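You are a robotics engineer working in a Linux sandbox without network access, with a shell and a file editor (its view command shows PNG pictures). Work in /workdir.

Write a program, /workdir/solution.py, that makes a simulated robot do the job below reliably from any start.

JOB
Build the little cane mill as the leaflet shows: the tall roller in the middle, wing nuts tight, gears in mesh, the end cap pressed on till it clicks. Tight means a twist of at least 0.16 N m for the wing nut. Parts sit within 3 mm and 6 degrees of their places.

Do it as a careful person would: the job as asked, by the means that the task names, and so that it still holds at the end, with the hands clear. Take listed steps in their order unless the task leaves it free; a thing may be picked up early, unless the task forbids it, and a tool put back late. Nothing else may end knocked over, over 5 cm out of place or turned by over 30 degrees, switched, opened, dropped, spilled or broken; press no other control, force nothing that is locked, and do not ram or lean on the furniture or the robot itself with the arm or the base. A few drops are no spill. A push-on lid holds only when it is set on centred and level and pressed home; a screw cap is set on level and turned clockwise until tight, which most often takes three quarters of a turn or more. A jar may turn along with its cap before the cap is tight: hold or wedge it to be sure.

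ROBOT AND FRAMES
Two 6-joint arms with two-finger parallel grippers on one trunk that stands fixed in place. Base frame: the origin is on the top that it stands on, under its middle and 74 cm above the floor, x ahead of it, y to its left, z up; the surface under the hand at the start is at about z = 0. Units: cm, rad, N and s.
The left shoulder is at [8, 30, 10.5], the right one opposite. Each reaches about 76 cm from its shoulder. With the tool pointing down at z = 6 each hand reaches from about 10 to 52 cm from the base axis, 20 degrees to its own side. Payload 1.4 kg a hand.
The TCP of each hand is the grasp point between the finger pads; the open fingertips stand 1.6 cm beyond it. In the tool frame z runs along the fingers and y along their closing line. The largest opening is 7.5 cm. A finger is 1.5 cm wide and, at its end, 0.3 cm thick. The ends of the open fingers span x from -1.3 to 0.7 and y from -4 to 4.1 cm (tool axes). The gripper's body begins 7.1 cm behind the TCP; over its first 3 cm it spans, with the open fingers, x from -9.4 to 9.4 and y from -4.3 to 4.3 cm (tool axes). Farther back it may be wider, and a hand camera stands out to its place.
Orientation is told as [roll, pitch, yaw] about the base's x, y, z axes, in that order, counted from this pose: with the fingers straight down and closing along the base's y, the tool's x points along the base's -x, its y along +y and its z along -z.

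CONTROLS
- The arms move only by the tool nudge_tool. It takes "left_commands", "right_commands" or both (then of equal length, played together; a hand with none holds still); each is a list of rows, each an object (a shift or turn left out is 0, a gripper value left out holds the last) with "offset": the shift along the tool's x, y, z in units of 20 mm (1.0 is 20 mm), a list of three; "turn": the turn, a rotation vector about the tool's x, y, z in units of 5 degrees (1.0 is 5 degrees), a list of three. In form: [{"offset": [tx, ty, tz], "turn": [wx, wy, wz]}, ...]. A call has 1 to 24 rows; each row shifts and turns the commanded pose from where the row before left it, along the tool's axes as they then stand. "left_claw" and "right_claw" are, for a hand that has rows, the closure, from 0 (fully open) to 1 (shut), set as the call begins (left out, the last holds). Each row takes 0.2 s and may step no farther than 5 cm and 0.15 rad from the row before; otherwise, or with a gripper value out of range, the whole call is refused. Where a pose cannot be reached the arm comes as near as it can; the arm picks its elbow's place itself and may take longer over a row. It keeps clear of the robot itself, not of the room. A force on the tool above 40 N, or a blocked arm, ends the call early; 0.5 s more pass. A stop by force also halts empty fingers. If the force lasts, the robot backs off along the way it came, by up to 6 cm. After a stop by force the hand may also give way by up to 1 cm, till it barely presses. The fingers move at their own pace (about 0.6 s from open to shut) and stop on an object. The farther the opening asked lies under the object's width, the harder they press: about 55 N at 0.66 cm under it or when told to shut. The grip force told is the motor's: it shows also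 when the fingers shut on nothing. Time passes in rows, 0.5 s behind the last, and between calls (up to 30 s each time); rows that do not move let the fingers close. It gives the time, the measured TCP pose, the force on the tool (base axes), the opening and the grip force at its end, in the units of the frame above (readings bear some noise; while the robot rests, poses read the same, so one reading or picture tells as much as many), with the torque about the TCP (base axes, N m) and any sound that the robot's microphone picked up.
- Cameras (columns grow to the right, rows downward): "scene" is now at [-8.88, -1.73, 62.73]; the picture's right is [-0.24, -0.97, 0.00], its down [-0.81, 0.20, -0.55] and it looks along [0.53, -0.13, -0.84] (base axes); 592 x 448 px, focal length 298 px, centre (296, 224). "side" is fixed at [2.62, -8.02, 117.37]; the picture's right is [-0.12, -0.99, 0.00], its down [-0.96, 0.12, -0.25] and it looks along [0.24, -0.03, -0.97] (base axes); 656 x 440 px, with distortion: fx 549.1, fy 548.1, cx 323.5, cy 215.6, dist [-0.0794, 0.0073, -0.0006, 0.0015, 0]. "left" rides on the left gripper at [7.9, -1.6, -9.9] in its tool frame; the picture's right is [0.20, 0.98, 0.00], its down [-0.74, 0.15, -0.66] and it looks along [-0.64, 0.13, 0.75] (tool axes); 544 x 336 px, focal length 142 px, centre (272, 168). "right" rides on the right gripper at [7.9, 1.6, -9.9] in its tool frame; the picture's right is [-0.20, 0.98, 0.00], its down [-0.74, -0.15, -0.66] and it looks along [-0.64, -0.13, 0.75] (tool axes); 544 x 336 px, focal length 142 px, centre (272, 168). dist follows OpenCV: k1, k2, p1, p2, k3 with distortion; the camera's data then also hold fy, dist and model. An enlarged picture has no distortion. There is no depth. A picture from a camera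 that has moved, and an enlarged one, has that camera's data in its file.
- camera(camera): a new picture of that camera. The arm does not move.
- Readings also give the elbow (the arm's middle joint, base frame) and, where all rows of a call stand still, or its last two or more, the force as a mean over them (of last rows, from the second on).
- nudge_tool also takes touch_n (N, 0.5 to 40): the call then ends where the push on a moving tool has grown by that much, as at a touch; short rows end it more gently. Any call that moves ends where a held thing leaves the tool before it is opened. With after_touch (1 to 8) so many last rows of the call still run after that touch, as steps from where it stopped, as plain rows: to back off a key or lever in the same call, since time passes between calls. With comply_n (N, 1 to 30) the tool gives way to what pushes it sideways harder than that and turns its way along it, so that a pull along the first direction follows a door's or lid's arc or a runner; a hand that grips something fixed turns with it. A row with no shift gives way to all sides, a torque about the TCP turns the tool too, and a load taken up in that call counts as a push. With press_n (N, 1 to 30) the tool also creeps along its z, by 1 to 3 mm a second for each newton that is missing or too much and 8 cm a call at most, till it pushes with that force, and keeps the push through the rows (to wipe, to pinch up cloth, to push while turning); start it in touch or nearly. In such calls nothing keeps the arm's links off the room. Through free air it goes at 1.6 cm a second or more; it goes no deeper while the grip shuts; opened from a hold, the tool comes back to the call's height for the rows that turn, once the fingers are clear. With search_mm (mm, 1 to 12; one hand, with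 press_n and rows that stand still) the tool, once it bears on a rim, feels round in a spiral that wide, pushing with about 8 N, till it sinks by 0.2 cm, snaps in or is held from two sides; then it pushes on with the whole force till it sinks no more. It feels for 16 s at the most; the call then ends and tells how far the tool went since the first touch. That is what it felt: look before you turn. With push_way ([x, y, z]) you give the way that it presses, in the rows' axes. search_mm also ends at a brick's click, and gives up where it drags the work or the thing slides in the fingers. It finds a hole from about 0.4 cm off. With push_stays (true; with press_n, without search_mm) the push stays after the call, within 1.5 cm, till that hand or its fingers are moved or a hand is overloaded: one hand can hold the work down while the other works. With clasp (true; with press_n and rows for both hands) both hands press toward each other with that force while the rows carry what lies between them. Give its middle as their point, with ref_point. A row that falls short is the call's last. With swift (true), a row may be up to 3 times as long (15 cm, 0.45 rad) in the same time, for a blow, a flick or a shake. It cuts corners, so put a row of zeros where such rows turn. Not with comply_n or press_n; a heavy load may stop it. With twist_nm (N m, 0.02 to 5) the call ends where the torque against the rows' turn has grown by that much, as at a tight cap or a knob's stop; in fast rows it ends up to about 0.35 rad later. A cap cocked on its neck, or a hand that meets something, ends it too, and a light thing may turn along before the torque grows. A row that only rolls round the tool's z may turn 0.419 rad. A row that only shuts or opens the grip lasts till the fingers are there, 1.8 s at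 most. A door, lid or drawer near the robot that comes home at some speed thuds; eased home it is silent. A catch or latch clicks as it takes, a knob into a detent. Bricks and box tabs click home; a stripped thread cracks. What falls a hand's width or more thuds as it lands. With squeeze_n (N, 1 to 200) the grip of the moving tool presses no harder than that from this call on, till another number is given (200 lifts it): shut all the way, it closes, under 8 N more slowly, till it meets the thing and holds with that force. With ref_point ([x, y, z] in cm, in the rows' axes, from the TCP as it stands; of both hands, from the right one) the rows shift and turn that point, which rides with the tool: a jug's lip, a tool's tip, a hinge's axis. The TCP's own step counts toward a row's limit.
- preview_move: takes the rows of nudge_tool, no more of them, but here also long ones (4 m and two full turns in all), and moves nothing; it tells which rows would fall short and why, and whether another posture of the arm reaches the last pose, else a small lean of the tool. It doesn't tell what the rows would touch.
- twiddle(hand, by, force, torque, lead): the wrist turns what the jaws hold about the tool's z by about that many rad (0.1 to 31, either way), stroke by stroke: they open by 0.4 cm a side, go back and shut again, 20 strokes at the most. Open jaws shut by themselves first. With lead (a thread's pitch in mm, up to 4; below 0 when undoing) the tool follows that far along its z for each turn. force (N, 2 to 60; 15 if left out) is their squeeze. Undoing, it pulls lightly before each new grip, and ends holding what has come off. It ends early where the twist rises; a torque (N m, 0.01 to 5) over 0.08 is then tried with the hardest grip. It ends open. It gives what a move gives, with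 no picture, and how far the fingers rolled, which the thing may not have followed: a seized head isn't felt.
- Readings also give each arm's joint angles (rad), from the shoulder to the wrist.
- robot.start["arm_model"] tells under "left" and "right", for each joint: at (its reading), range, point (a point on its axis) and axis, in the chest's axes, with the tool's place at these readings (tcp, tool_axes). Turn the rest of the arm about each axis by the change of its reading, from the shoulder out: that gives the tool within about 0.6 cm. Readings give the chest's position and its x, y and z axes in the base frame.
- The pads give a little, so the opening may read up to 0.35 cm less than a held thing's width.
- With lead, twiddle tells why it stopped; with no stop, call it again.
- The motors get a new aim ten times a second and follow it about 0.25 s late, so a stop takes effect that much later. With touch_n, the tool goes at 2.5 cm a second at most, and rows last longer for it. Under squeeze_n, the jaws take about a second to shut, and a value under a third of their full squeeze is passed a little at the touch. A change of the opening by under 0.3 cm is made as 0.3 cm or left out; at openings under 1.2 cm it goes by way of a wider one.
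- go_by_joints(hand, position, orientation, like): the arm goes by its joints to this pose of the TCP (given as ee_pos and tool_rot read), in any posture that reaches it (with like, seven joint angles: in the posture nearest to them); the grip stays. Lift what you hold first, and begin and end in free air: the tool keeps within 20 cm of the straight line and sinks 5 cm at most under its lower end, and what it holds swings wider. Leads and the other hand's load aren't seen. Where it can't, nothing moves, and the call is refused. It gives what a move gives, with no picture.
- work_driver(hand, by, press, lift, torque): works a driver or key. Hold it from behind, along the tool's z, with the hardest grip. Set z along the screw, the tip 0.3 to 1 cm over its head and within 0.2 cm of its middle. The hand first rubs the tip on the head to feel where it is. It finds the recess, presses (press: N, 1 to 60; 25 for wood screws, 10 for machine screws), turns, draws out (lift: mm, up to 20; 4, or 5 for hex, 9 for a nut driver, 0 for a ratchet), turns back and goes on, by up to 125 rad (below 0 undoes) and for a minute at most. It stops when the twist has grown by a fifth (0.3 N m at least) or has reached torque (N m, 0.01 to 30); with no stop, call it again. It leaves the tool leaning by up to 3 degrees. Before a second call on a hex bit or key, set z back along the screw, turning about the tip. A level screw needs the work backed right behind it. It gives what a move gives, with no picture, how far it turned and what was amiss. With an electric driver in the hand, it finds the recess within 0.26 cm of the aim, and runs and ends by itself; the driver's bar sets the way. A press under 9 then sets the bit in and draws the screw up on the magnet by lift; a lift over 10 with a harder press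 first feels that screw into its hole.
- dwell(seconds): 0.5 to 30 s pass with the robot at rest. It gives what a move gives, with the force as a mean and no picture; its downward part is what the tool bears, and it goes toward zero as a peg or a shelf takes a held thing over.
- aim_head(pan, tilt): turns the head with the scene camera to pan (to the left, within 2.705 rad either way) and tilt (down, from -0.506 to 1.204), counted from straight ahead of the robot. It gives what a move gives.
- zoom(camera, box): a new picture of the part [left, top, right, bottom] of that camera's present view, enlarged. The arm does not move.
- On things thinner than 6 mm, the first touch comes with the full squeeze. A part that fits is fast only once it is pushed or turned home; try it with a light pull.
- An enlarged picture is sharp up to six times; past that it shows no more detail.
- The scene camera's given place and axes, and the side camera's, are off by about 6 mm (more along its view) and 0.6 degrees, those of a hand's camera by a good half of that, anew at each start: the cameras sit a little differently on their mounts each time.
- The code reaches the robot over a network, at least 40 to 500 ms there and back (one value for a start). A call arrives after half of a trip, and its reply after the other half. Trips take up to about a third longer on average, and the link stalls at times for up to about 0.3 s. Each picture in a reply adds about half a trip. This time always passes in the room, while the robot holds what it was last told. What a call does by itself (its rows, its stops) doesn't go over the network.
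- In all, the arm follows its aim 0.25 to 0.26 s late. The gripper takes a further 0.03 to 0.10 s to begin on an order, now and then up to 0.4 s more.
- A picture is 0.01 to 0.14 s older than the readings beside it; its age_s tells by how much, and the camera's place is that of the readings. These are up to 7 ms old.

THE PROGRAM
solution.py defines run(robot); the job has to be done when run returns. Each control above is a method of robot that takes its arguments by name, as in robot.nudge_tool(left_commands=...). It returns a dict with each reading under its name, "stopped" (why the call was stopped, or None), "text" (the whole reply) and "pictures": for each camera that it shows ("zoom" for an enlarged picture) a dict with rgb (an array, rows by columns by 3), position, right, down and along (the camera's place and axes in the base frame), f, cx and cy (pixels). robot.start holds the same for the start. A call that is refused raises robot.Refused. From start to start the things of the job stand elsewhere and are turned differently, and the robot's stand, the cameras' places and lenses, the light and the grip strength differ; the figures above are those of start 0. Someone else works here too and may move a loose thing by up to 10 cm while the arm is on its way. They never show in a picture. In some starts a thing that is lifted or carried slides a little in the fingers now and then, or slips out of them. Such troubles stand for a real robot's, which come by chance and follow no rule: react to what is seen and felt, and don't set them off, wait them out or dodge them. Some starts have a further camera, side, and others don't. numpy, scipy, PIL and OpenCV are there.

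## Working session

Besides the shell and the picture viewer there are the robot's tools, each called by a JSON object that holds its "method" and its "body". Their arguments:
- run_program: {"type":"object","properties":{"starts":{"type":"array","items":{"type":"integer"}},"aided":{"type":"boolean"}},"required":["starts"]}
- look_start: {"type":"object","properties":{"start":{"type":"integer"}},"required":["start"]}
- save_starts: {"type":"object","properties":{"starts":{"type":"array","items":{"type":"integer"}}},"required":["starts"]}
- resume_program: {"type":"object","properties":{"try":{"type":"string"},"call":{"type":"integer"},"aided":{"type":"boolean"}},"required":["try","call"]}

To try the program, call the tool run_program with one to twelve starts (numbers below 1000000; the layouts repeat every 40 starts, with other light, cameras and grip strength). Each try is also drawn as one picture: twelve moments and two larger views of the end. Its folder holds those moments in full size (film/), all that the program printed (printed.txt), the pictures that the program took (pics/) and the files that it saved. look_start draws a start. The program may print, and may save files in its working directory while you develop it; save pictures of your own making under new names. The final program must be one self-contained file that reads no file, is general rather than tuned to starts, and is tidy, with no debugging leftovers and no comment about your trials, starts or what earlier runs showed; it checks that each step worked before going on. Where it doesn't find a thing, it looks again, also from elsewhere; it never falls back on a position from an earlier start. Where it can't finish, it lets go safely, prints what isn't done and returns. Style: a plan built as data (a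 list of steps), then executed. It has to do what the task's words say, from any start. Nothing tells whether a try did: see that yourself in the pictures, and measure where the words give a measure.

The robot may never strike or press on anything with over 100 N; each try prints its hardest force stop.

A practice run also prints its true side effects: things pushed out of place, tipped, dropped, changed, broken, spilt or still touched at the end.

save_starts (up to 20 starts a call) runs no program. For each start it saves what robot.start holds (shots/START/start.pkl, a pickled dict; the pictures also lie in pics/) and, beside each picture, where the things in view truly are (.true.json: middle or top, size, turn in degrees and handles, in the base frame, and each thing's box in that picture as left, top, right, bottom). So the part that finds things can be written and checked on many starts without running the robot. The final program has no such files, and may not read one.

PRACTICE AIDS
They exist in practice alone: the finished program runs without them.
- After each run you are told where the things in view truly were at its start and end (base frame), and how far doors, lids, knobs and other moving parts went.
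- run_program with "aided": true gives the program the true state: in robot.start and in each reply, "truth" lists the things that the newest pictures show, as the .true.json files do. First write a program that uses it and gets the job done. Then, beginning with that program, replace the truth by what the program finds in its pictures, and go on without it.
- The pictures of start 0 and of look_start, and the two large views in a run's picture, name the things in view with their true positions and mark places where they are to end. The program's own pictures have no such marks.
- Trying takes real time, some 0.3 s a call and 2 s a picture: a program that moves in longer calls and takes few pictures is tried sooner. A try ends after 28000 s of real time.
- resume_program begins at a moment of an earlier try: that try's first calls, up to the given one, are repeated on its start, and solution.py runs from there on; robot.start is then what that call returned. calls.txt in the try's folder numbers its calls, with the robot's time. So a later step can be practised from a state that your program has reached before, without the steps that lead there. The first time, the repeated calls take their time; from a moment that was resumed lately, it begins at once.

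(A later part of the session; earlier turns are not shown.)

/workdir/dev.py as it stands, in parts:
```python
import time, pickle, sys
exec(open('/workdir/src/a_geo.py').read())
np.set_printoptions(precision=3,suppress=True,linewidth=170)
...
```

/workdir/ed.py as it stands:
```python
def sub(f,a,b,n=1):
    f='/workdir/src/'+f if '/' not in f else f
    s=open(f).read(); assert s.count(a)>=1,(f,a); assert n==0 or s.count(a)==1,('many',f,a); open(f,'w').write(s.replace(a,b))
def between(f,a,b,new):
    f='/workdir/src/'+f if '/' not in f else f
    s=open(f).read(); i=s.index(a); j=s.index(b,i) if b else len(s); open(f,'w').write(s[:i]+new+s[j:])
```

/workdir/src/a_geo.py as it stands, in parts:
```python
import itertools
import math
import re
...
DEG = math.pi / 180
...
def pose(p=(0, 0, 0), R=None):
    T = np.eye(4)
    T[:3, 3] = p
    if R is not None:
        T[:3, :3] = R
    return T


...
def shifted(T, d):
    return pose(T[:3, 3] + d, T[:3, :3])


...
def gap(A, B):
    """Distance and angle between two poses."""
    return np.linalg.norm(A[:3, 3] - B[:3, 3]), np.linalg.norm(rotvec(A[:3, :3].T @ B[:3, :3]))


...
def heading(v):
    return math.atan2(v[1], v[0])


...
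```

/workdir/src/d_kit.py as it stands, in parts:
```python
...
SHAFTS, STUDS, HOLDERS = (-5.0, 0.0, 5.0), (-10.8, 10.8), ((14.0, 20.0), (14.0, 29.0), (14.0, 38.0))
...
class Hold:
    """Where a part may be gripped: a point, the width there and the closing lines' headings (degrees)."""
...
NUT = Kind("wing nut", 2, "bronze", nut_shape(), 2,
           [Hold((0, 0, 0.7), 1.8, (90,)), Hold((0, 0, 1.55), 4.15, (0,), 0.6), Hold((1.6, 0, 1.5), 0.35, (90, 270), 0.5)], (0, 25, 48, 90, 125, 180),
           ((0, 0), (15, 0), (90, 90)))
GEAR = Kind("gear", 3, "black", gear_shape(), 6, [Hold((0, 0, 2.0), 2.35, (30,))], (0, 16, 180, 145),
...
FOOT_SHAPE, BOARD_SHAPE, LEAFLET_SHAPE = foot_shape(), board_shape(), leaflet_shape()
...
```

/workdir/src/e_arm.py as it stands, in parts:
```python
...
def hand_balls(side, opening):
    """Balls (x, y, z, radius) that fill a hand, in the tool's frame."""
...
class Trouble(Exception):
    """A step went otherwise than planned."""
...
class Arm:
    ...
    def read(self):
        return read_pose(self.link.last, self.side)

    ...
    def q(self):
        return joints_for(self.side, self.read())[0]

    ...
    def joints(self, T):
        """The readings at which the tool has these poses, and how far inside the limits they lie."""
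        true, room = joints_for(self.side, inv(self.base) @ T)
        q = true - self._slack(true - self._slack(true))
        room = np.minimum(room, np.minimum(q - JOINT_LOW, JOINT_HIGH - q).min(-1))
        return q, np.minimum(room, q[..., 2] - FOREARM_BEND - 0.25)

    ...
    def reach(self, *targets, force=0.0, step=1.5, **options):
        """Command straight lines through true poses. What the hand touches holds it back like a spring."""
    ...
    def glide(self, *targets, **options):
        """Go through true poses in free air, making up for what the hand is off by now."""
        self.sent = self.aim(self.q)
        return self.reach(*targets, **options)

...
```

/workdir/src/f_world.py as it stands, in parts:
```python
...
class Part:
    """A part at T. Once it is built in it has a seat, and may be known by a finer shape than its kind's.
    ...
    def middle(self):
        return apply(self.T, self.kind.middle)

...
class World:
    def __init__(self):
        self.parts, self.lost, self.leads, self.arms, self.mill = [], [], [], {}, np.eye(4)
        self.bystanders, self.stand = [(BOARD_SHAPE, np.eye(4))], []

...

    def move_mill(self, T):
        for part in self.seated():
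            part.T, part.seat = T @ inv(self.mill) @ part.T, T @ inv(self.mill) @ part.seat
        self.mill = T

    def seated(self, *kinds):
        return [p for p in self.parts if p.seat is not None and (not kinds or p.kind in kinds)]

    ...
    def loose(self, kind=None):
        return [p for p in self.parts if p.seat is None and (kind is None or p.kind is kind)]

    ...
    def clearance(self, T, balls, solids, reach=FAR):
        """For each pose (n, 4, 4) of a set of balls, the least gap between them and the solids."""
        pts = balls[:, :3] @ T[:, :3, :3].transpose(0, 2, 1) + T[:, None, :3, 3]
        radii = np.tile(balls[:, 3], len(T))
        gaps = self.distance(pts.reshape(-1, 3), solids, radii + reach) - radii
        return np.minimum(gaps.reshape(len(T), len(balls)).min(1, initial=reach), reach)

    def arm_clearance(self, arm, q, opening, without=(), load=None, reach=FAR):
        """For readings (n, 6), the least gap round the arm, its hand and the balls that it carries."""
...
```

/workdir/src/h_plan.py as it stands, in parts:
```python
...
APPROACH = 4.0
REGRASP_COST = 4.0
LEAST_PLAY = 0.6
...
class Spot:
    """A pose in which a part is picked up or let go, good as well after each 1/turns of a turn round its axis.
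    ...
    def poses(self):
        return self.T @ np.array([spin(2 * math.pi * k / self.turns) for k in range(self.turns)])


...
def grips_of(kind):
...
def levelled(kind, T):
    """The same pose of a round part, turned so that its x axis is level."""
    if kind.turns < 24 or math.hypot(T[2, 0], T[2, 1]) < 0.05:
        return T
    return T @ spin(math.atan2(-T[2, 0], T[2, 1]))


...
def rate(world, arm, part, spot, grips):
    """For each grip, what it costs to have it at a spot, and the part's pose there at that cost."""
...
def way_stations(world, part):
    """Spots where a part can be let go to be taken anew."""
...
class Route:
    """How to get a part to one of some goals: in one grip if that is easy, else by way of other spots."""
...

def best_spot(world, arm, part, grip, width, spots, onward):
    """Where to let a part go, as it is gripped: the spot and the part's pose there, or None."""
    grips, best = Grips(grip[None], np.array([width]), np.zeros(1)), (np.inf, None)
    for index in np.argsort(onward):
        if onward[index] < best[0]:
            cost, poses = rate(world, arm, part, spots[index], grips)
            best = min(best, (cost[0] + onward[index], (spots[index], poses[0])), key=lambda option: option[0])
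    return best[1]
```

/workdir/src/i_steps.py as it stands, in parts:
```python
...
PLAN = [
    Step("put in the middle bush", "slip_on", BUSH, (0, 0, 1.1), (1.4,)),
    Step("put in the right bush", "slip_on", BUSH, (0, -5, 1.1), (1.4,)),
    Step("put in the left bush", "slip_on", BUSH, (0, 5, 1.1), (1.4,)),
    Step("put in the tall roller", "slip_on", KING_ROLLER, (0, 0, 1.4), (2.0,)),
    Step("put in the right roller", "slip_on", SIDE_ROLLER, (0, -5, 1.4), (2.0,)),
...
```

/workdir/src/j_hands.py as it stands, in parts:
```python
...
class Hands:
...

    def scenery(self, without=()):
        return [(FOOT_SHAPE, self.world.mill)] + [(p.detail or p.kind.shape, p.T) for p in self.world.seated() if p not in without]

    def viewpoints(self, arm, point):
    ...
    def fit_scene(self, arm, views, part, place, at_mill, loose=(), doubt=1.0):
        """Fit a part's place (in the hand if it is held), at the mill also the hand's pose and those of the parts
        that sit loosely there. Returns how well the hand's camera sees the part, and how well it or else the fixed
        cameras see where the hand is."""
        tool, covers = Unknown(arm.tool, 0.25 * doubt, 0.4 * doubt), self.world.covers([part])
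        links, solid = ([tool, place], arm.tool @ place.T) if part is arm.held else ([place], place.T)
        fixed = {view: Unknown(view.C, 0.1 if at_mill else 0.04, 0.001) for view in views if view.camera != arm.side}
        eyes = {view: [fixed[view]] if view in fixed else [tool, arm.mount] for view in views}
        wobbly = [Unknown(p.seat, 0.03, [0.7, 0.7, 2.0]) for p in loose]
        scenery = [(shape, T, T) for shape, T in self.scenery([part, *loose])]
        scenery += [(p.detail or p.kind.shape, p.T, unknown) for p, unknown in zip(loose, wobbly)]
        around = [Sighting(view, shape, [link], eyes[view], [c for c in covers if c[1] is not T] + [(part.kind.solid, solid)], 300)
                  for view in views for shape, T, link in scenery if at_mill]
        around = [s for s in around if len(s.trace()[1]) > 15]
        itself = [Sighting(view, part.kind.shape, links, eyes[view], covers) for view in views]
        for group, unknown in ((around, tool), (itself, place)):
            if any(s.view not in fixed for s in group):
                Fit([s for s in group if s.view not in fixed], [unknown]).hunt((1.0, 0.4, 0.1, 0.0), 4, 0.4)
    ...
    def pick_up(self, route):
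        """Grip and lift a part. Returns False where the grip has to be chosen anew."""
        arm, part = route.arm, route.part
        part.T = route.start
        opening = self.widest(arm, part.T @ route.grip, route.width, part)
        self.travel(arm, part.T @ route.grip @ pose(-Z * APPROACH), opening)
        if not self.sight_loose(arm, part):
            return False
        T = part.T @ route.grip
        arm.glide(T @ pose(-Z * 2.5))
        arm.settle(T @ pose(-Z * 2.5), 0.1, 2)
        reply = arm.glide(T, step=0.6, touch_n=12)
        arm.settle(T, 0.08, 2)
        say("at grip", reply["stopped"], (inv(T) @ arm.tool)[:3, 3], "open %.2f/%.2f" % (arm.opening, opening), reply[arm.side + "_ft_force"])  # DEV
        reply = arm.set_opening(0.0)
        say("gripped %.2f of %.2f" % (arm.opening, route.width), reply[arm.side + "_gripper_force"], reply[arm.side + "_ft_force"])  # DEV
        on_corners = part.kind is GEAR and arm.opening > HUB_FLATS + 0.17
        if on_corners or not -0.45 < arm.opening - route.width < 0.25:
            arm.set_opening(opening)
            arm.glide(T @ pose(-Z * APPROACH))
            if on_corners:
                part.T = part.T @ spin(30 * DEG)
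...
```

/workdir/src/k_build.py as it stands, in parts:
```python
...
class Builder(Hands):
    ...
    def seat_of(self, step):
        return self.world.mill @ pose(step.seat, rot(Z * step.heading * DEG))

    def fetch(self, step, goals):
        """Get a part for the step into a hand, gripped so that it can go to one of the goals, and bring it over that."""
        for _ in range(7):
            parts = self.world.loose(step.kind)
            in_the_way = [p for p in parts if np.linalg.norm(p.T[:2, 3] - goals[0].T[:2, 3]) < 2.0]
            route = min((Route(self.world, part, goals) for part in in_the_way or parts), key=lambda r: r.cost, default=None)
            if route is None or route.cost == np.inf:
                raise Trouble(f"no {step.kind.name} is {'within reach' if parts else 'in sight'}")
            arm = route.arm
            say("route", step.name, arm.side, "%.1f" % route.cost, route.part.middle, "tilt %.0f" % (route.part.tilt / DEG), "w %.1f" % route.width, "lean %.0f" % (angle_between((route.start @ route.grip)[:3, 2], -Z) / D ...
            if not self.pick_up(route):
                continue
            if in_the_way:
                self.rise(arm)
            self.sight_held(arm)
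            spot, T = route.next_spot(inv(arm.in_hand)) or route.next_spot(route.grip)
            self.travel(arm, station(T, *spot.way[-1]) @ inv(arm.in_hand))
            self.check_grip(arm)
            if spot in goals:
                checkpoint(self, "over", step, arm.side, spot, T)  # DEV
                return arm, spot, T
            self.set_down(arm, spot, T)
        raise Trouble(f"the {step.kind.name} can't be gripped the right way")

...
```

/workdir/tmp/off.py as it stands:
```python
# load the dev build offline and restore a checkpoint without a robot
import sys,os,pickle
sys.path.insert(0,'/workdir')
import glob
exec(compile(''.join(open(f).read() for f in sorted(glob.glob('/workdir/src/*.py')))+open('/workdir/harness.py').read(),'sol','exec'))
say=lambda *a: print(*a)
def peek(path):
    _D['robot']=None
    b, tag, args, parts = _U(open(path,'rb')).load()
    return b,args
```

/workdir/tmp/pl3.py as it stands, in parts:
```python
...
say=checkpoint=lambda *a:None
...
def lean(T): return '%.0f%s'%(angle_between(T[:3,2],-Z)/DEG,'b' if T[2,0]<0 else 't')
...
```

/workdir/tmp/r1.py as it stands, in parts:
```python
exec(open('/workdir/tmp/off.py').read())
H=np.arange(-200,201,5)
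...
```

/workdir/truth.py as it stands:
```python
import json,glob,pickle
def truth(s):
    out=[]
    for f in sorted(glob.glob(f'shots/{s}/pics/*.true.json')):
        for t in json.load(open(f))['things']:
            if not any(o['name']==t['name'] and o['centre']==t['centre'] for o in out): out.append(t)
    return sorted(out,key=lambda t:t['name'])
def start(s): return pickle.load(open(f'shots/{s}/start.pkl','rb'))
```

View /workdir/tmp/m.png

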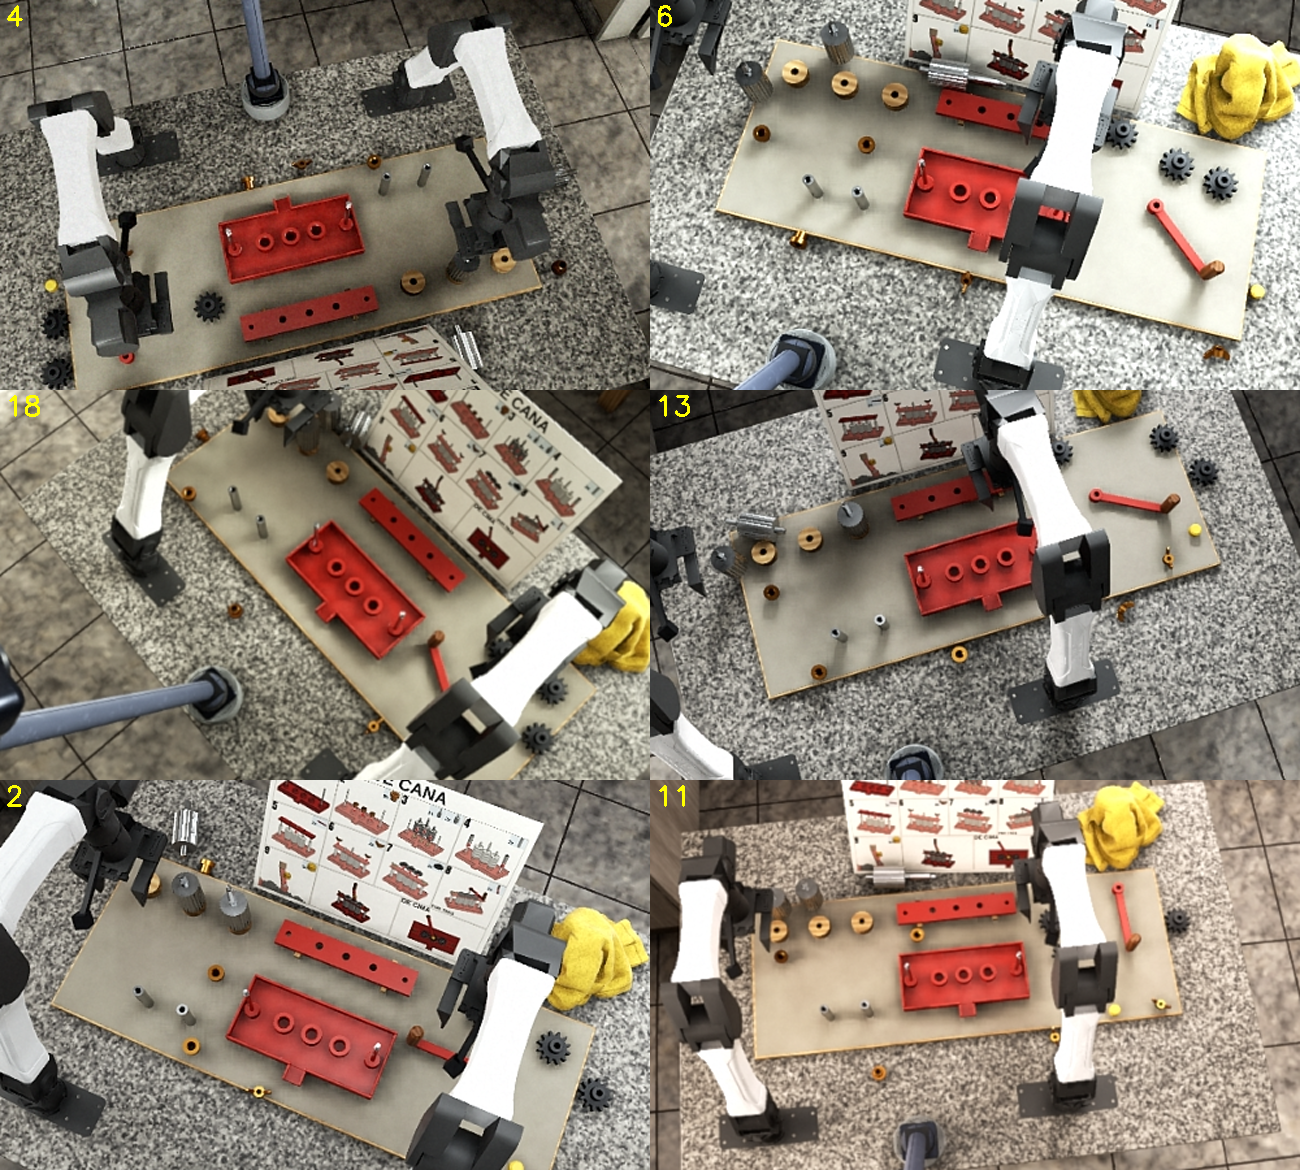

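```bash
cd /workdir && cat > tmp/why.py <<'E'
# why a loose part can't be taken: why.py world kindname [before-step-index]
exec(open('tmp/off.py').read())
def why(w,p,spot,side):
    g=grips_of(p.kind); arm=w.arms[side]; places=spot.poses(); tools=(places[:,None]@g.poses).reshape(-1,4,4)
    W=np.tile(g.widths,len(places)); lean=np.degrees(np.arccos(-tools[:,2,2]))
    al=np.flatnonzero((tools[:,2,2]<.2)&(abs(tools[:,2,1])<.6))
    def show(tag): print('   ',side,tag,len(al),{float(x):(int((W[al]==x).sum()),int(lean[al][W[al]==x].min()),int(lean[al][W[al]==x].max())) for x in np.unique(W[al])})
    S=[pose(Z*h)@tools for h,_ in spot.way]+[tools@pose(-Z*APPROACH)]
    for k,T in enumerate(S): al=al[arm.joints(T[al])[1]>.07]
    show('ik')
    sols=[('ground',[])]+[('fix%d'%i,[f]) for i,f in enumerate(w.bystanders+[(FOOT_SHAPE,w.mill)])]+[(q.kind.name+str(q.middle.round()),[(q.kind.solid,q.T)]) for q in w.parts if q is not p]+[('self',None)]
    for tag,sol in sols:
        n0=len(al)
        for T in S:
            gp=np.zeros(len(al))
            for x in np.unique(W[al]):
                m=W[al]==x; o=round(x+LEAST_PLAY,1); gp[m]=w.clearance(T[al[m]],hand_balls(side,o),sol) if sol is not None else w.arm_clearance(arm,arm.joints(T[al[m]])[0],o,[p])
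            al=al[gp>.1]
        if len(al)<n0: show(tag)
if __name__=='__main__':
  for f,name in zip(sys.argv[1::2],sys.argv[2::2]):
    b,_=peek(f); w=b.world
    for s in PLAN:
        if s.kind.name==name: break
        if w.loose(s.kind) and s.skill!='tighten': p=w.loose(s.kind)[0]; p.T=p.seat=b.seat_of(s)
    for p in w.loose(s.kind):
        if p.tilt<0.3: continue
        p.T=levelled(p.kind,p.T); print(f,name,p.middle,'axis',p.T[:3,2],'leaflet',w.bystanders[1][1][:2,3],'%.0f'%(heading(w.bystanders[1][1][:3,0])/DEG),'stand',w.stand[0][1][:2,3])
        for side in w.arms: why(w,p,Spot(p.T,p.kind.turns),side)
E
export OMP_NUM_THREADS=1 OPENBLAS_NUM_THREADS=1; python3 tmp/why.py tmp/worlds/44.pkl "king roller" tmp/worlds/46.pkl "king roller" tmp/worlds/58.pkl "king roller" tmp/worlds/53.pkl "wing nut" runs/041_start82/ck/0259.pkl bush
```

```text
tmp/worlds/44.pkl king roller [31.01 25.4   1.19] axis [1.   0.02 0.01] leaflet [21.35 -0.06] 0 stand [-32.73   2.68]
    left ik 423 {1.1: (12, 40, 49), 4.65: (411, 25, 82)}
    left ground 137 {1.1: (12, 40, 49), 4.65: (125, 25, 56)}
    left fix0 107 {1.1: (12, 40, 49), 4.65: (95, 25, 56)}
    left fix1 58 {1.1: (8, 42, 49), 4.65: (50, 25, 56)}
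    left side roller[14. 29.  6.] 8 {1.1: (8, 42, 49)}
    right ik 0 {}
tmp/worlds/46.pkl king roller [19.94  9.66  2.34] axis [ 0.06 -1.    0.  ] leaflet [22.99  0.04] -0 stand [-32.84  21.57]
    left ik 291 {1.1: (4, 48, 48), 4.65: (287, 35, 98)}
    left ground 60 {1.1: (4, 48, 48), 4.65: (56, 35, 56)}
    left fix0 46 {1.1: (2, 48, 48), 4.65: (44, 35, 56)}
    left bridge[15.  0.  1.] 2 {1.1: (2, 48, 48)}
    right ik 898 {1.1: (295, 15, 72), 4.65: (603, 15, 72)}
    right ground 556 {1.1: (199, 15, 56), 4.65: (357, 15, 56)}
    right fix0 486 {1.1: (185, 15, 49), 4.65: (301, 15, 56)}
    right fix1 461 {1.1: (179, 15, 49), 4.65: (282, 15, 56)}
    right bridge[15.  0.  1.] 158 {1.1: (158, 15, 48)}
    right self 157 {1.1: (157, 15, 48)}
tmp/worlds/58.pkl king roller [25.21 25.74  1.27] axis [ 0.87  0.44 -0.21] leaflet [22.12  1.13] 0 stand [-33.47   2.29]
    left ik 467 {1.1: (15, 29, 38), 4.65: (452, 16, 88)}
    left ground 232 {1.1: (8, 29, 38), 4.65: (224, 16, 61)}
    left fix0 195 {1.1: (8, 29, 38), 4.65: (187, 16, 61)}
    left fix1 38 {1.1: (8, 29, 38), 4.65: (30, 29, 61)}
    left side roller[14. 29.  6.] 19 {1.1: (8, 29, 38), 4.65: (11, 29, 33)}
    left side roller[21. 31.  5.] 0 {}
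    right ik 140 {4.65: (140, 61, 98)}
    right ground 1 {4.65: (1, 61, 61)}
    right fix1 0 {}
tmp/worlds/53.pkl wing nut [-15.55 -23.21  -0.31] axis [-0.78 -0.63 -0.06] leaflet [22.23 -1.3 ] -0 stand [-33.17  22.08]
    left ik 0 {}
    right ik 160 {4.15: (160, 13, 72)}
    right ground 0 {}
runs/041_start82/ck/0259.pkl bush [21.75 30.26  0.08] axis [0.95 0.09 0.3 ] leaflet [21.36  0.01] -0 stand [-32.73   6.65]
    left ik 157 {1.8: (25, 57, 81), 2.8: (132, 17, 81)}
    left ground 22 {2.8: (22, 17, 40)}
    left side roller[27. 37.  1.] 18 {2.8: (18, 17, 40)}
    left king roller[14. 20.  8.] 16 {2.8: (16, 17, 40)}
    left side roller[14. 29.  6.] 0 {}
    right ik 53 {1.8: (21, 63, 98), 2.8: (32, 63, 98)}
    right ground 0 {}
```

```bash
cd /workdir && export OMP_NUM_THREADS=1 OPENBLAS_NUM_THREADS=1; python3 - <<'E'
from truth import *
for s in range(40):
    o=[(t['name'],t['centre'],t['tilt'],t['foot_top_z']) for t in truth(s) if t['tilt']>8 and ('nut' in t['name'] or 'cap' in t['name'] or 'gear' in t['name'] or 'spacer' in t['name'] or 'crank' in t['name'] or 'bridge' in t['name'])]
    if o: print(s,o)
exec(open('tmp/off.py').read())
for n in (45,46,53,74):
    b,_=peek('tmp/worlds/%d.pkl'%n)
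    for p in b.world.loose(NUT): print(n,p.middle,'x',p.T[:3,0],'z',p.T[:3,2])
E
python3 tmp/pl3.py tmp/worlds/45.pkl tmp/worlds/74.pkl tmp/worlds/46.pkl
```

```text
0 [('wing nut', [18.6, -37.9, 1.3], 27, [-0.6, 3.3])]
3 [('wing nut', [18.2, -51.1, 1.2], 10, [-0.2, 2.6])]
4 [('iron gear', [38.2, -48.5, 1.8], 14, [-0.2, 3.9])]
5 [('end cap', [16.6, -48.2, 0.8], 180, [0.0, 1.5]), ('wing nut', [17.0, -12.4, 0.8], 125, [-0.6, 2.1])]
6 [('wing nut', [18.8, -21.5, 1.5], 48, [-0.8, 3.7]), ('wing nut', [17.2, -62.7, 0.8], 125, [-0.6, 2.1])]
7 [('iron gear', [43.2, -47.5, 2.0], 17, [-0.1, 4.1])]
8 [('wing nut', [18.8, -49.3, 1.5], 48, [-0.8, 3.8])]
10 [('wing nut', [18.8, -16.9, 1.5], 48, [-0.8, 3.8])]
12 [('wing nut', [18.6, -18.7, 1.3], 27, [-0.6, 3.3])]
13 [('wing nut', [16.9, -45.3, 0.9], 90, [-0.7, 2.4])]
14 [('wing nut', [18.7, -44.0, 1.3], 26, [-0.6, 3.3])]
15 [('iron gear', [35.9, -57.2, 2.1], 19, [-0.3, 4.4]), ('iron gear', [44.9, -58.6, 1.8], 13, [-0.2, 3.8]), ('wing nut', [17.1, -23.0, 0.9], 90, [-0.7, 2.4])]
16 [('iron gear', [32.6, -47.9, 1.9], 16, [-0.2, 4.1])]
19 [('iron gear', [47.5, -68.2, 1.9], 14, [0.0, 3.8])]
21 [('iron gear', [36.6, -68.0, 1.9], 15, [-0.1, 3.9])]
24 [('iron gear', [37.6, -58.5, 1.8], 14, [-0.2, 3.9])]
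25 [('end cap', [26.0, -67.0, 1.3], 43, [-0.3, 2.9]), ('wing nut', [18.9, -59.4, 1.5], 50, [-0.9, 3.9])]
27 [('iron gear', [33.7, -56.7, 2.2], 23, [-0.1, 4.6])]
28 [('iron gear', [33.2, -57.2, 2.1], 19, [-0.4, 4.5])]
29 [('iron gear', [48.0, -58.7, 1.8], 13, [-0.1, 3.7])]
30 [('iron gear', [39.1, -57.4, 2.0], 18, [-0.1, 4.1])]
32 [('iron gear', [48.1, -58.1, 1.9], 15, [-0.3, 4.1])]
34 [('wing nut', [11.9, -42.1, 0.9], 90, [-0.7, 2.4])]
35 [('iron gear', [41.6, -52.9, 1.9], 15, [-0.3, 4.1])]
38 [('end cap', [25.0, -67.7, 1.0], 90, [-0.4, 2.5]), ('iron gear', [40.5, -68.9, 1.8], 12, [-0.2, 3.8])]
39 [('iron gear', [32.5, -67.0, 2.1], 20, [0.0, 4.2]), ('iron gear', [47.5, -68.4, 1.9], 14, [-0.1, 3.8])]
45 [-15.4   -0.42  -0.5 ] x [-0.26  0.97  0.  ] z [-0.78 -0.21 -0.59]
45 [-10.57 -28.68   1.01] x [ 0.56  0.83 -0.  ] z [ 0.02 -0.01  1.  ]
46 [-15.34 -40.7   -0.49] x [-0.2   0.98  0.01] z [-0.79 -0.15 -0.59]
46 [-13.66   0.52   0.2 ] x [ 0.67 -0.01  0.74] z [-0.74  0.01  0.67]
53 [-15.55 -23.21  -0.31] x [-0.6   0.77 -0.23] z [-0.78 -0.63 -0.06]
53 [ -8.83 -34.17   1.07] x [ 0.98 -0.17  0.  ] z [-0. -0.  1.]
74 [-14.38 -13.51  -0.25] x [ 0.6  0.8 -0. ] z [-0.01  0.01  1.  ]
tmp/worlds/45.pkl [ 33. -12.] 59s
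   put in the left roller: side roller:l10.5 t100 w4.7 30b >40b[-15.  17.] side roller:r4.6 t90 w4.7 30b >60t
   start the left wing nut: wing nut:l13.0 t126 w4.2 1b >35t[-9. 19.] wing nut:l4.2 t90 w4.2 30t >60b
   press on the end cap: end cap:r10.2 t176 w2.2 26t >48b[-8. 19.] end cap:l2.9 t90 w2.2 30t >60b
tmp/worlds/74.pkl [28. -7.] 11s
tmp/worlds/46.pkl [ 33. -21.] 119s
   put in the right bush: bush:l6.9 t0 w2.8 20b >20b[-18.  20.] bush:r2.1 t0 w2.8 10b >10b
   put in the left bush: bush:r7.5 t75 w2.8 35b >40t[ -8. -30.] bush:r2.1 t0 w2.8 10b >10b
   put in the tall roller: FAIL no king roller is within reach [(array([19.9,  9.7,  2.3]), 90)]
   start the right wing nut: wing nut:r7.7 t48 w0.3 18b >30t[ -2. -24.] wing nut:r2.0 t0 w4.2 20b >20b
   start the left wing nut: wing nut:r12.5 t127 w4.2 2t >35b[-0. 39.] wing nut:l3.7 t90 w4.2 40t >50b
```

```bash
cd /workdir && export OMP_NUM_THREADS=1 OPENBLAS_NUM_THREADS=1; cat ed.py; python3 - <<'E'
from ed import *
sub('a_geo.py','import itertools\n','import copy\nimport itertools\n')
sub('d_kit.py','''           [Hold((0, 0, 0.7), 1.8, (90,)), Hold((0, 0, 1.55), 4.15, (0,), 0.6), Hold((1.6, 0, 1.5), 0.35, (90, 270), 0.5)], (0, 25, 48, 90, 125, 180),
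           ((0, 0), (15, 0), (90, 90)))''','''           [Hold((0, 0, 0.7), 1.8, (90,)), Hold((0, 0, 1.55), 4.15, (0,), 0.6), Hold((0, 0, 1.55), 4.05, (-16, 16), 2.0),
            Hold((1.6, 0, 1.5), 0.35, (90, 270), 0.5)],
           (0, 25, 48, 90, 125, 180), ((0, 0), (15, 0), (28, 0), (40, 0), (90, 90)))''')
sub('f_world.py','''    def move_mill(self, T):''','''    def with_parts(self, parts):
        other = copy.copy(self)
        other.parts = parts
        return other

    def move_mill(self, T):''')
sub('h_plan.py','''def best_spot(world,''','''def within_reach(world, part):
    spot = Spot(part.T, part.kind.turns)
    return any(rate(world, arm, part, spot, grips_of(part.kind))[0].min() < np.inf for arm in world.arms.values())


def clearing_routes(world, part):
    """Routes that take aside the loose parts which keep the hands from this one."""
    kept, hindering = world.seated() + [part], []
    if not within_reach(world.with_parts(kept), part):
        return
    for other in sorted(set(world.loose()) - {part}, key=lambda p: -np.linalg.norm(p.middle - part.middle)):
        (kept if within_reach(world.with_parts(kept + [other]), part) else hindering).append(other)
    for other in hindering:
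        spots = [spot for spot in way_stations(world, other)
                 if within_reach(world.with_parts(kept + [Part(other.kind, spot.rest.T)]), part)]
        for spot in spots:
            spot.cost += REGRASP_COST * (spot.rest.T[2, 2] < 0.9)
        if spots:
            yield Route(world, other, spots)


def cheapest(routes):
    return min((route for route in routes if route.cost < np.inf), key=lambda route: route.cost, default=None)


def best_spot(world,''')
between('k_build.py','''        for _ in range(7):
            parts = self.world.loose(step.kind)''','''            arm = route.arm
''','''        for _ in range(10):
            parts = self.world.loose(step.kind)
            in_the_way = [p for p in parts if np.linalg.norm(p.T[:2, 3] - goals[0].T[:2, 3]) < 2.0]
            route = (cheapest(Route(self.world, part, goals) for part in in_the_way or parts)
                     or cheapest(route for part in parts for route in clearing_routes(self.world, part)))
            if not route:
                raise Trouble(f"no {step.kind.name} is {'within reach' if parts else 'in sight'}")
''')
E
sed -n 20,48p src/k_build.py
```

```text
def sub(f,a,b,n=1):
    f='/workdir/src/'+f if '/' not in f else f
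    s=open(f).read(); assert s.count(a)>=1,(f,a); assert n==0 or s.count(a)==1,('many',f,a); open(f,'w').write(s.replace(a,b))
def between(f,a,b,new):
    f='/workdir/src/'+f if '/' not in f else f
    s=open(f).read(); i=s.index(a); j=s.index(b,i) if b else len(s); open(f,'w').write(s[:i]+new+s[j:])

    def fetch(self, step, goals):
        """Get a part for the step into a hand, gripped so that it can go to one of the goals, and bring it over that."""
        for _ in range(10):
            parts = self.world.loose(step.kind)
            in_the_way = [p for p in parts if np.linalg.norm(p.T[:2, 3] - goals[0].T[:2, 3]) < 2.0]
            route = (cheapest(Route(self.world, part, goals) for part in in_the_way or parts)
                     or cheapest(route for part in parts for route in clearing_routes(self.world, part)))
            if not route:
                raise Trouble(f"no {step.kind.name} is {'within reach' if parts else 'in sight'}")
            arm = route.arm
            say("route", step.name, arm.side, "%.1f" % route.cost, route.part.middle, "tilt %.0f" % (route.part.tilt / DEG), "w %.1f" % route.width, "lean %.0f" % (angle_between((route.start @ route.grip)[:3, 2], -Z) / DEG), route.grip[:3, 3])  # DEV
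            if not self.pick_up(route):
                continue
            if in_the_way:
                self.rise(arm)
            self.sight_held(arm)
            spot, T = route.next_spot(inv(arm.in_hand)) or route.next_spot(route.grip)
            self.travel(arm, station(T, *spot.way[-1]) @ inv(arm.in_hand))
            self.check_grip(arm)
            if spot in goals:
                checkpoint(self, "over", step, arm.side, spot, T)  # DEV
                return arm, spot, T
            self.set_down(arm, spot, T)
        raise Trouble(f"the {step.kind.name} can't be gripped the right way")

    def leave(self, arm, seat):
        """Let the held part go in its seat, and see that it sits there."""
        part = arm.held
```

```bash
cd /workdir && export OMP_NUM_THREADS=1 OPENBLAS_NUM_THREADS=1; python3 - <<'E'
from ed import *
sub('j_hands.py','''    def scenery(self, without=()):
        return [(FOOT_SHAPE, self.world.mill)] + [(p.detail or p.kind.shape, p.T) for p in self.world.seated() if p not in without]
''','''    def scenery(self, point, without=()):
        """The shapes by which a hand near this point tells where it is."""
        if abs(point[1]) > HOLDERS[0][1] - 2:
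            return [self.world.board]
        return [(FOOT_SHAPE, self.world.mill)] + [(p.detail or p.kind.shape, p.T) for p in self.world.seated() if p not in without]
''')
sub('j_hands.py','self.scenery([part, *loose])','self.scenery(solid[:3, 3], [part, *loose])')
sub('f_world.py','''        self.bystanders, self.stand = [(BOARD_SHAPE, np.eye(4))], []''','''        self.board, self.stand = (BOARD_SHAPE, np.eye(4)), []
        self.bystanders = [self.board]''')
sub('j_hands.py','''        say("at grip",''','''        if part.kind is NUT and abs(part.tilt - 90 * DEG) < 15 * DEG:
            arm.reach(shifted(T, -Z * (self.world.clearance(T[None], hand_balls(arm.side, opening), [])[0] + 0.15)), step=0.3)
        say("at grip",''')
sub('/workdir/tmp/off.py','    return b,args','    b.world.board=b.world.bystanders[0]; b.world.leads=getattr(b.world,"leads",[])\n    return b,args')
E
(python3 tmp/pl3.py tmp/worlds/44.pkl tmp/worlds/46.pkl tmp/worlds/45.pkl > tmp/o1.txt 2>&1 &  python3 tmp/pl3.py tmp/worlds/58.pkl tmp/worlds/53.pkl runs/041_start82/ck/0181.pkl > tmp/o2.txt 2>&1; wait); cat tmp/o1.txt tmp/o2.txt
```

```text
tmp/worlds/44.pkl [33. -3.] 110s
   put in the right bush: bush:r7.8 t72 w2.8 22t >50b[  0. -40.] bush:r2.1 t0 w2.8 10b >10b
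   put in the left bush: bush:l15.8 t179 w1.8 30t >48b[-19.  15.] bush:r7.6 t72 w2.8 22t >50b[  0. -40.] bush:r2.3 t0 w2.8 10b >10b
   put in the tall roller: side roller:l1.6 t1 w4.7 21b >20bH[14. 29.] king roller:l10.0 t89 w4.7 34b >30b[-18.   2.] king roller:r2.1 t90 w4.7 50b >40t
   put in the left roller: side roller:l5.5 t90 w4.7 25t >70b
   put on the crank: crank:r8.5 t1 w1.5 11b >10b[ -1. -42.] crank:r2.5 t0 w1.5 25b >25b
tmp/worlds/46.pkl [ 33. -21.] 205s
   put in the right bush: bush:l6.9 t0 w2.8 20b >20b[-18.  20.] bush:r2.1 t0 w2.8 10b >10b
   put in the left bush: bush:r7.5 t75 w2.8 35b >40t[ -8. -30.] bush:r2.1 t0 w2.8 10b >10b
   put in the tall roller: bridge:r2.5 t0 w4.6 0b >0t[-16.  24.] king roller:r1.9 t90 w4.7 50b >40t
   put on the bridge: bridge:r5.5 t0 w4.6 15b >15b
   start the right wing nut: wing nut:r7.7 t48 w0.3 18b >30t[ -2. -24.] wing nut:r2.0 t0 w4.2 20b >20b
   start the left wing nut: wing nut:r12.5 t127 w4.2 2t >35b[-0. 39.] wing nut:l3.7 t90 w4.2 40t >50b
tmp/worlds/45.pkl [ 33. -12.] 94s
   put in the left roller: side roller:l10.5 t100 w4.7 30b >40b[-15.  17.] side roller:r4.6 t90 w4.7 30b >60t
   start the left wing nut: wing nut:l13.0 t126 w4.2 1b >35t[-9. 19.] wing nut:l4.2 t90 w4.2 30t >60b
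   press on the end cap: end cap:r10.2 t176 w2.2 26t >48b[-8. 19.] end cap:l2.9 t90 w2.2 30t >60b
tmp/worlds/58.pkl [33. -2.] 143s
   put in the right bush: bush:l7.9 t74 w2.8 24t >50b[-18. -14.] bush:r2.1 t0 w2.8 10b >10b
   put in the left bush: bush:r15.9 t180 w1.8 30t >48b[-19.   1.] bush:l7.5 t72 w2.8 42b >30t[ 2. 36.] bush:l2.1 t0 w2.8 10b >10b
   put in the tall roller: side roller:l1.6 t0 w4.7 20b >20bH[14. 38.] king roller:l8.6 t102 w4.7 30b >20b[-18.  18.] king roller:r1.8 t90 w4.7 50b >40t
   start the left wing nut: wing nut:r8.0 t3 w1.8 3b >0t[-18.  -6.] wing nut:l1.9 t0 w4.2 20b >20b
tmp/worlds/53.pkl [ 33. -22.] 100s
   put in the left roller: side roller:l5.2 t90 w4.7 42t >60b
   start the left wing nut: wing nut:r6.2 t93 w4.0 28t >65b
runs/041_start82/ck/0181.pkl [33. -7.] 40s
   put in the left bush: side roller:l6.3 t90 w4.7 36b >20b[-21.  19.] bush:l11.8 t72 w2.8 34b >2b[ 3. 39.] bush:l3.2 t72 w2.8 52b >20t
   put in the left roller: side roller:l10.1 t90 w4.7 10t >80b
```

```bash
cd /workdir && export OMP_NUM_THREADS=1 OPENBLAS_NUM_THREADS=1; python3 - <<'E'
from ed import *
between('h_plan.py','def within_reach(world, part):','def cheapest(','''def taking_cost(world, part, others):
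    """What the easiest grip on a part costs, if of the loose parts only it and these others were there."""
    world, spot = world.with_parts(world.seated() + [part, *others]), Spot(part.T, part.kind.turns)
    return min(rate(world, arm, part, spot, grips_of(part.kind))[0].min() for arm in world.arms.values())


def clearing_routes(world, part):
    """Routes that take aside the loose parts which keep the hands from this one."""
    kept, hindering = [], []
    if taking_cost(world, part, kept) == np.inf:
        return
    for other in sorted(set(world.loose()) - {part}, key=lambda p: -np.linalg.norm(p.middle - part.middle)):
        (kept if taking_cost(world, part, kept + [other]) < np.inf else hindering).append(other)
    for other in hindering:
        spots = [spot for spot in way_stations(world, other) if gap(spot.T, other.T)[0] > 4]
        for spot in spots:
            spot.cost += REGRASP_COST * (spot.rest.T[2, 2] < 0.9) + 2 * taking_cost(world, part, kept + [Part(other.kind, spot.rest.T)])
        if any(spot.cost < np.inf for spot in spots):
            yield Route(world, other, [spot for spot in spots if spot.cost < np.inf])


''')
sub('j_hands.py','''        T = part.T @ route.grip
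        arm.glide(T @ pose(-Z * 2.5))''','''        T = part.T @ route.grip
        if self.world.arm_clearance(arm, arm.joints(T[None])[0], opening, [part])[0] < -0.12:
            return False
        arm.glide(T @ pose(-Z * 2.5))''')
E
(python3 tmp/pl3.py tmp/worlds/44.pkl > tmp/o1.txt 2>&1 &  python3 tmp/pl3.py runs/041_start82/ck/0181.pkl > tmp/o2.txt 2>&1; wait); cat tmp/o1.txt tmp/o2.txt; python3 build.py dev
```

```text
tmp/worlds/44.pkl [33. -3.] 112s
   put in the right bush: bush:r7.8 t72 w2.8 22t >50b[  0. -40.] bush:r2.1 t0 w2.8 10b >10b
   put in the left bush: bush:l15.8 t179 w1.8 30t >48b[-19.  15.] bush:r7.6 t72 w2.8 22t >50b[  0. -40.] bush:r2.3 t0 w2.8 10b >10b
   put in the tall roller: side roller:l2.6 t1 w4.7 21b >20bH[14. 38.] king roller:l8.2 t89 w4.7 34b >30b[-18.   2.] king roller:r2.1 t90 w4.7 50b >40t
   put in the left roller: side roller:l5.5 t90 w4.7 25t >70b
   put on the crank: crank:r8.5 t1 w1.5 11b >10b[ -1. -42.] crank:r2.5 t0 w1.5 25b >25b
runs/041_start82/ck/0181.pkl [33. -7.] 47s
   put in the left bush: side roller:l9.1 t90 w4.7 36b >20b[-21.  19.] bush:l11.8 t72 w2.8 34b >2b[ 3. 39.] bush:l3.2 t72 w2.8 52b >20t
   put in the left roller: side roller:l10.1 t90 w4.7 10t >80b
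2699 lines
```

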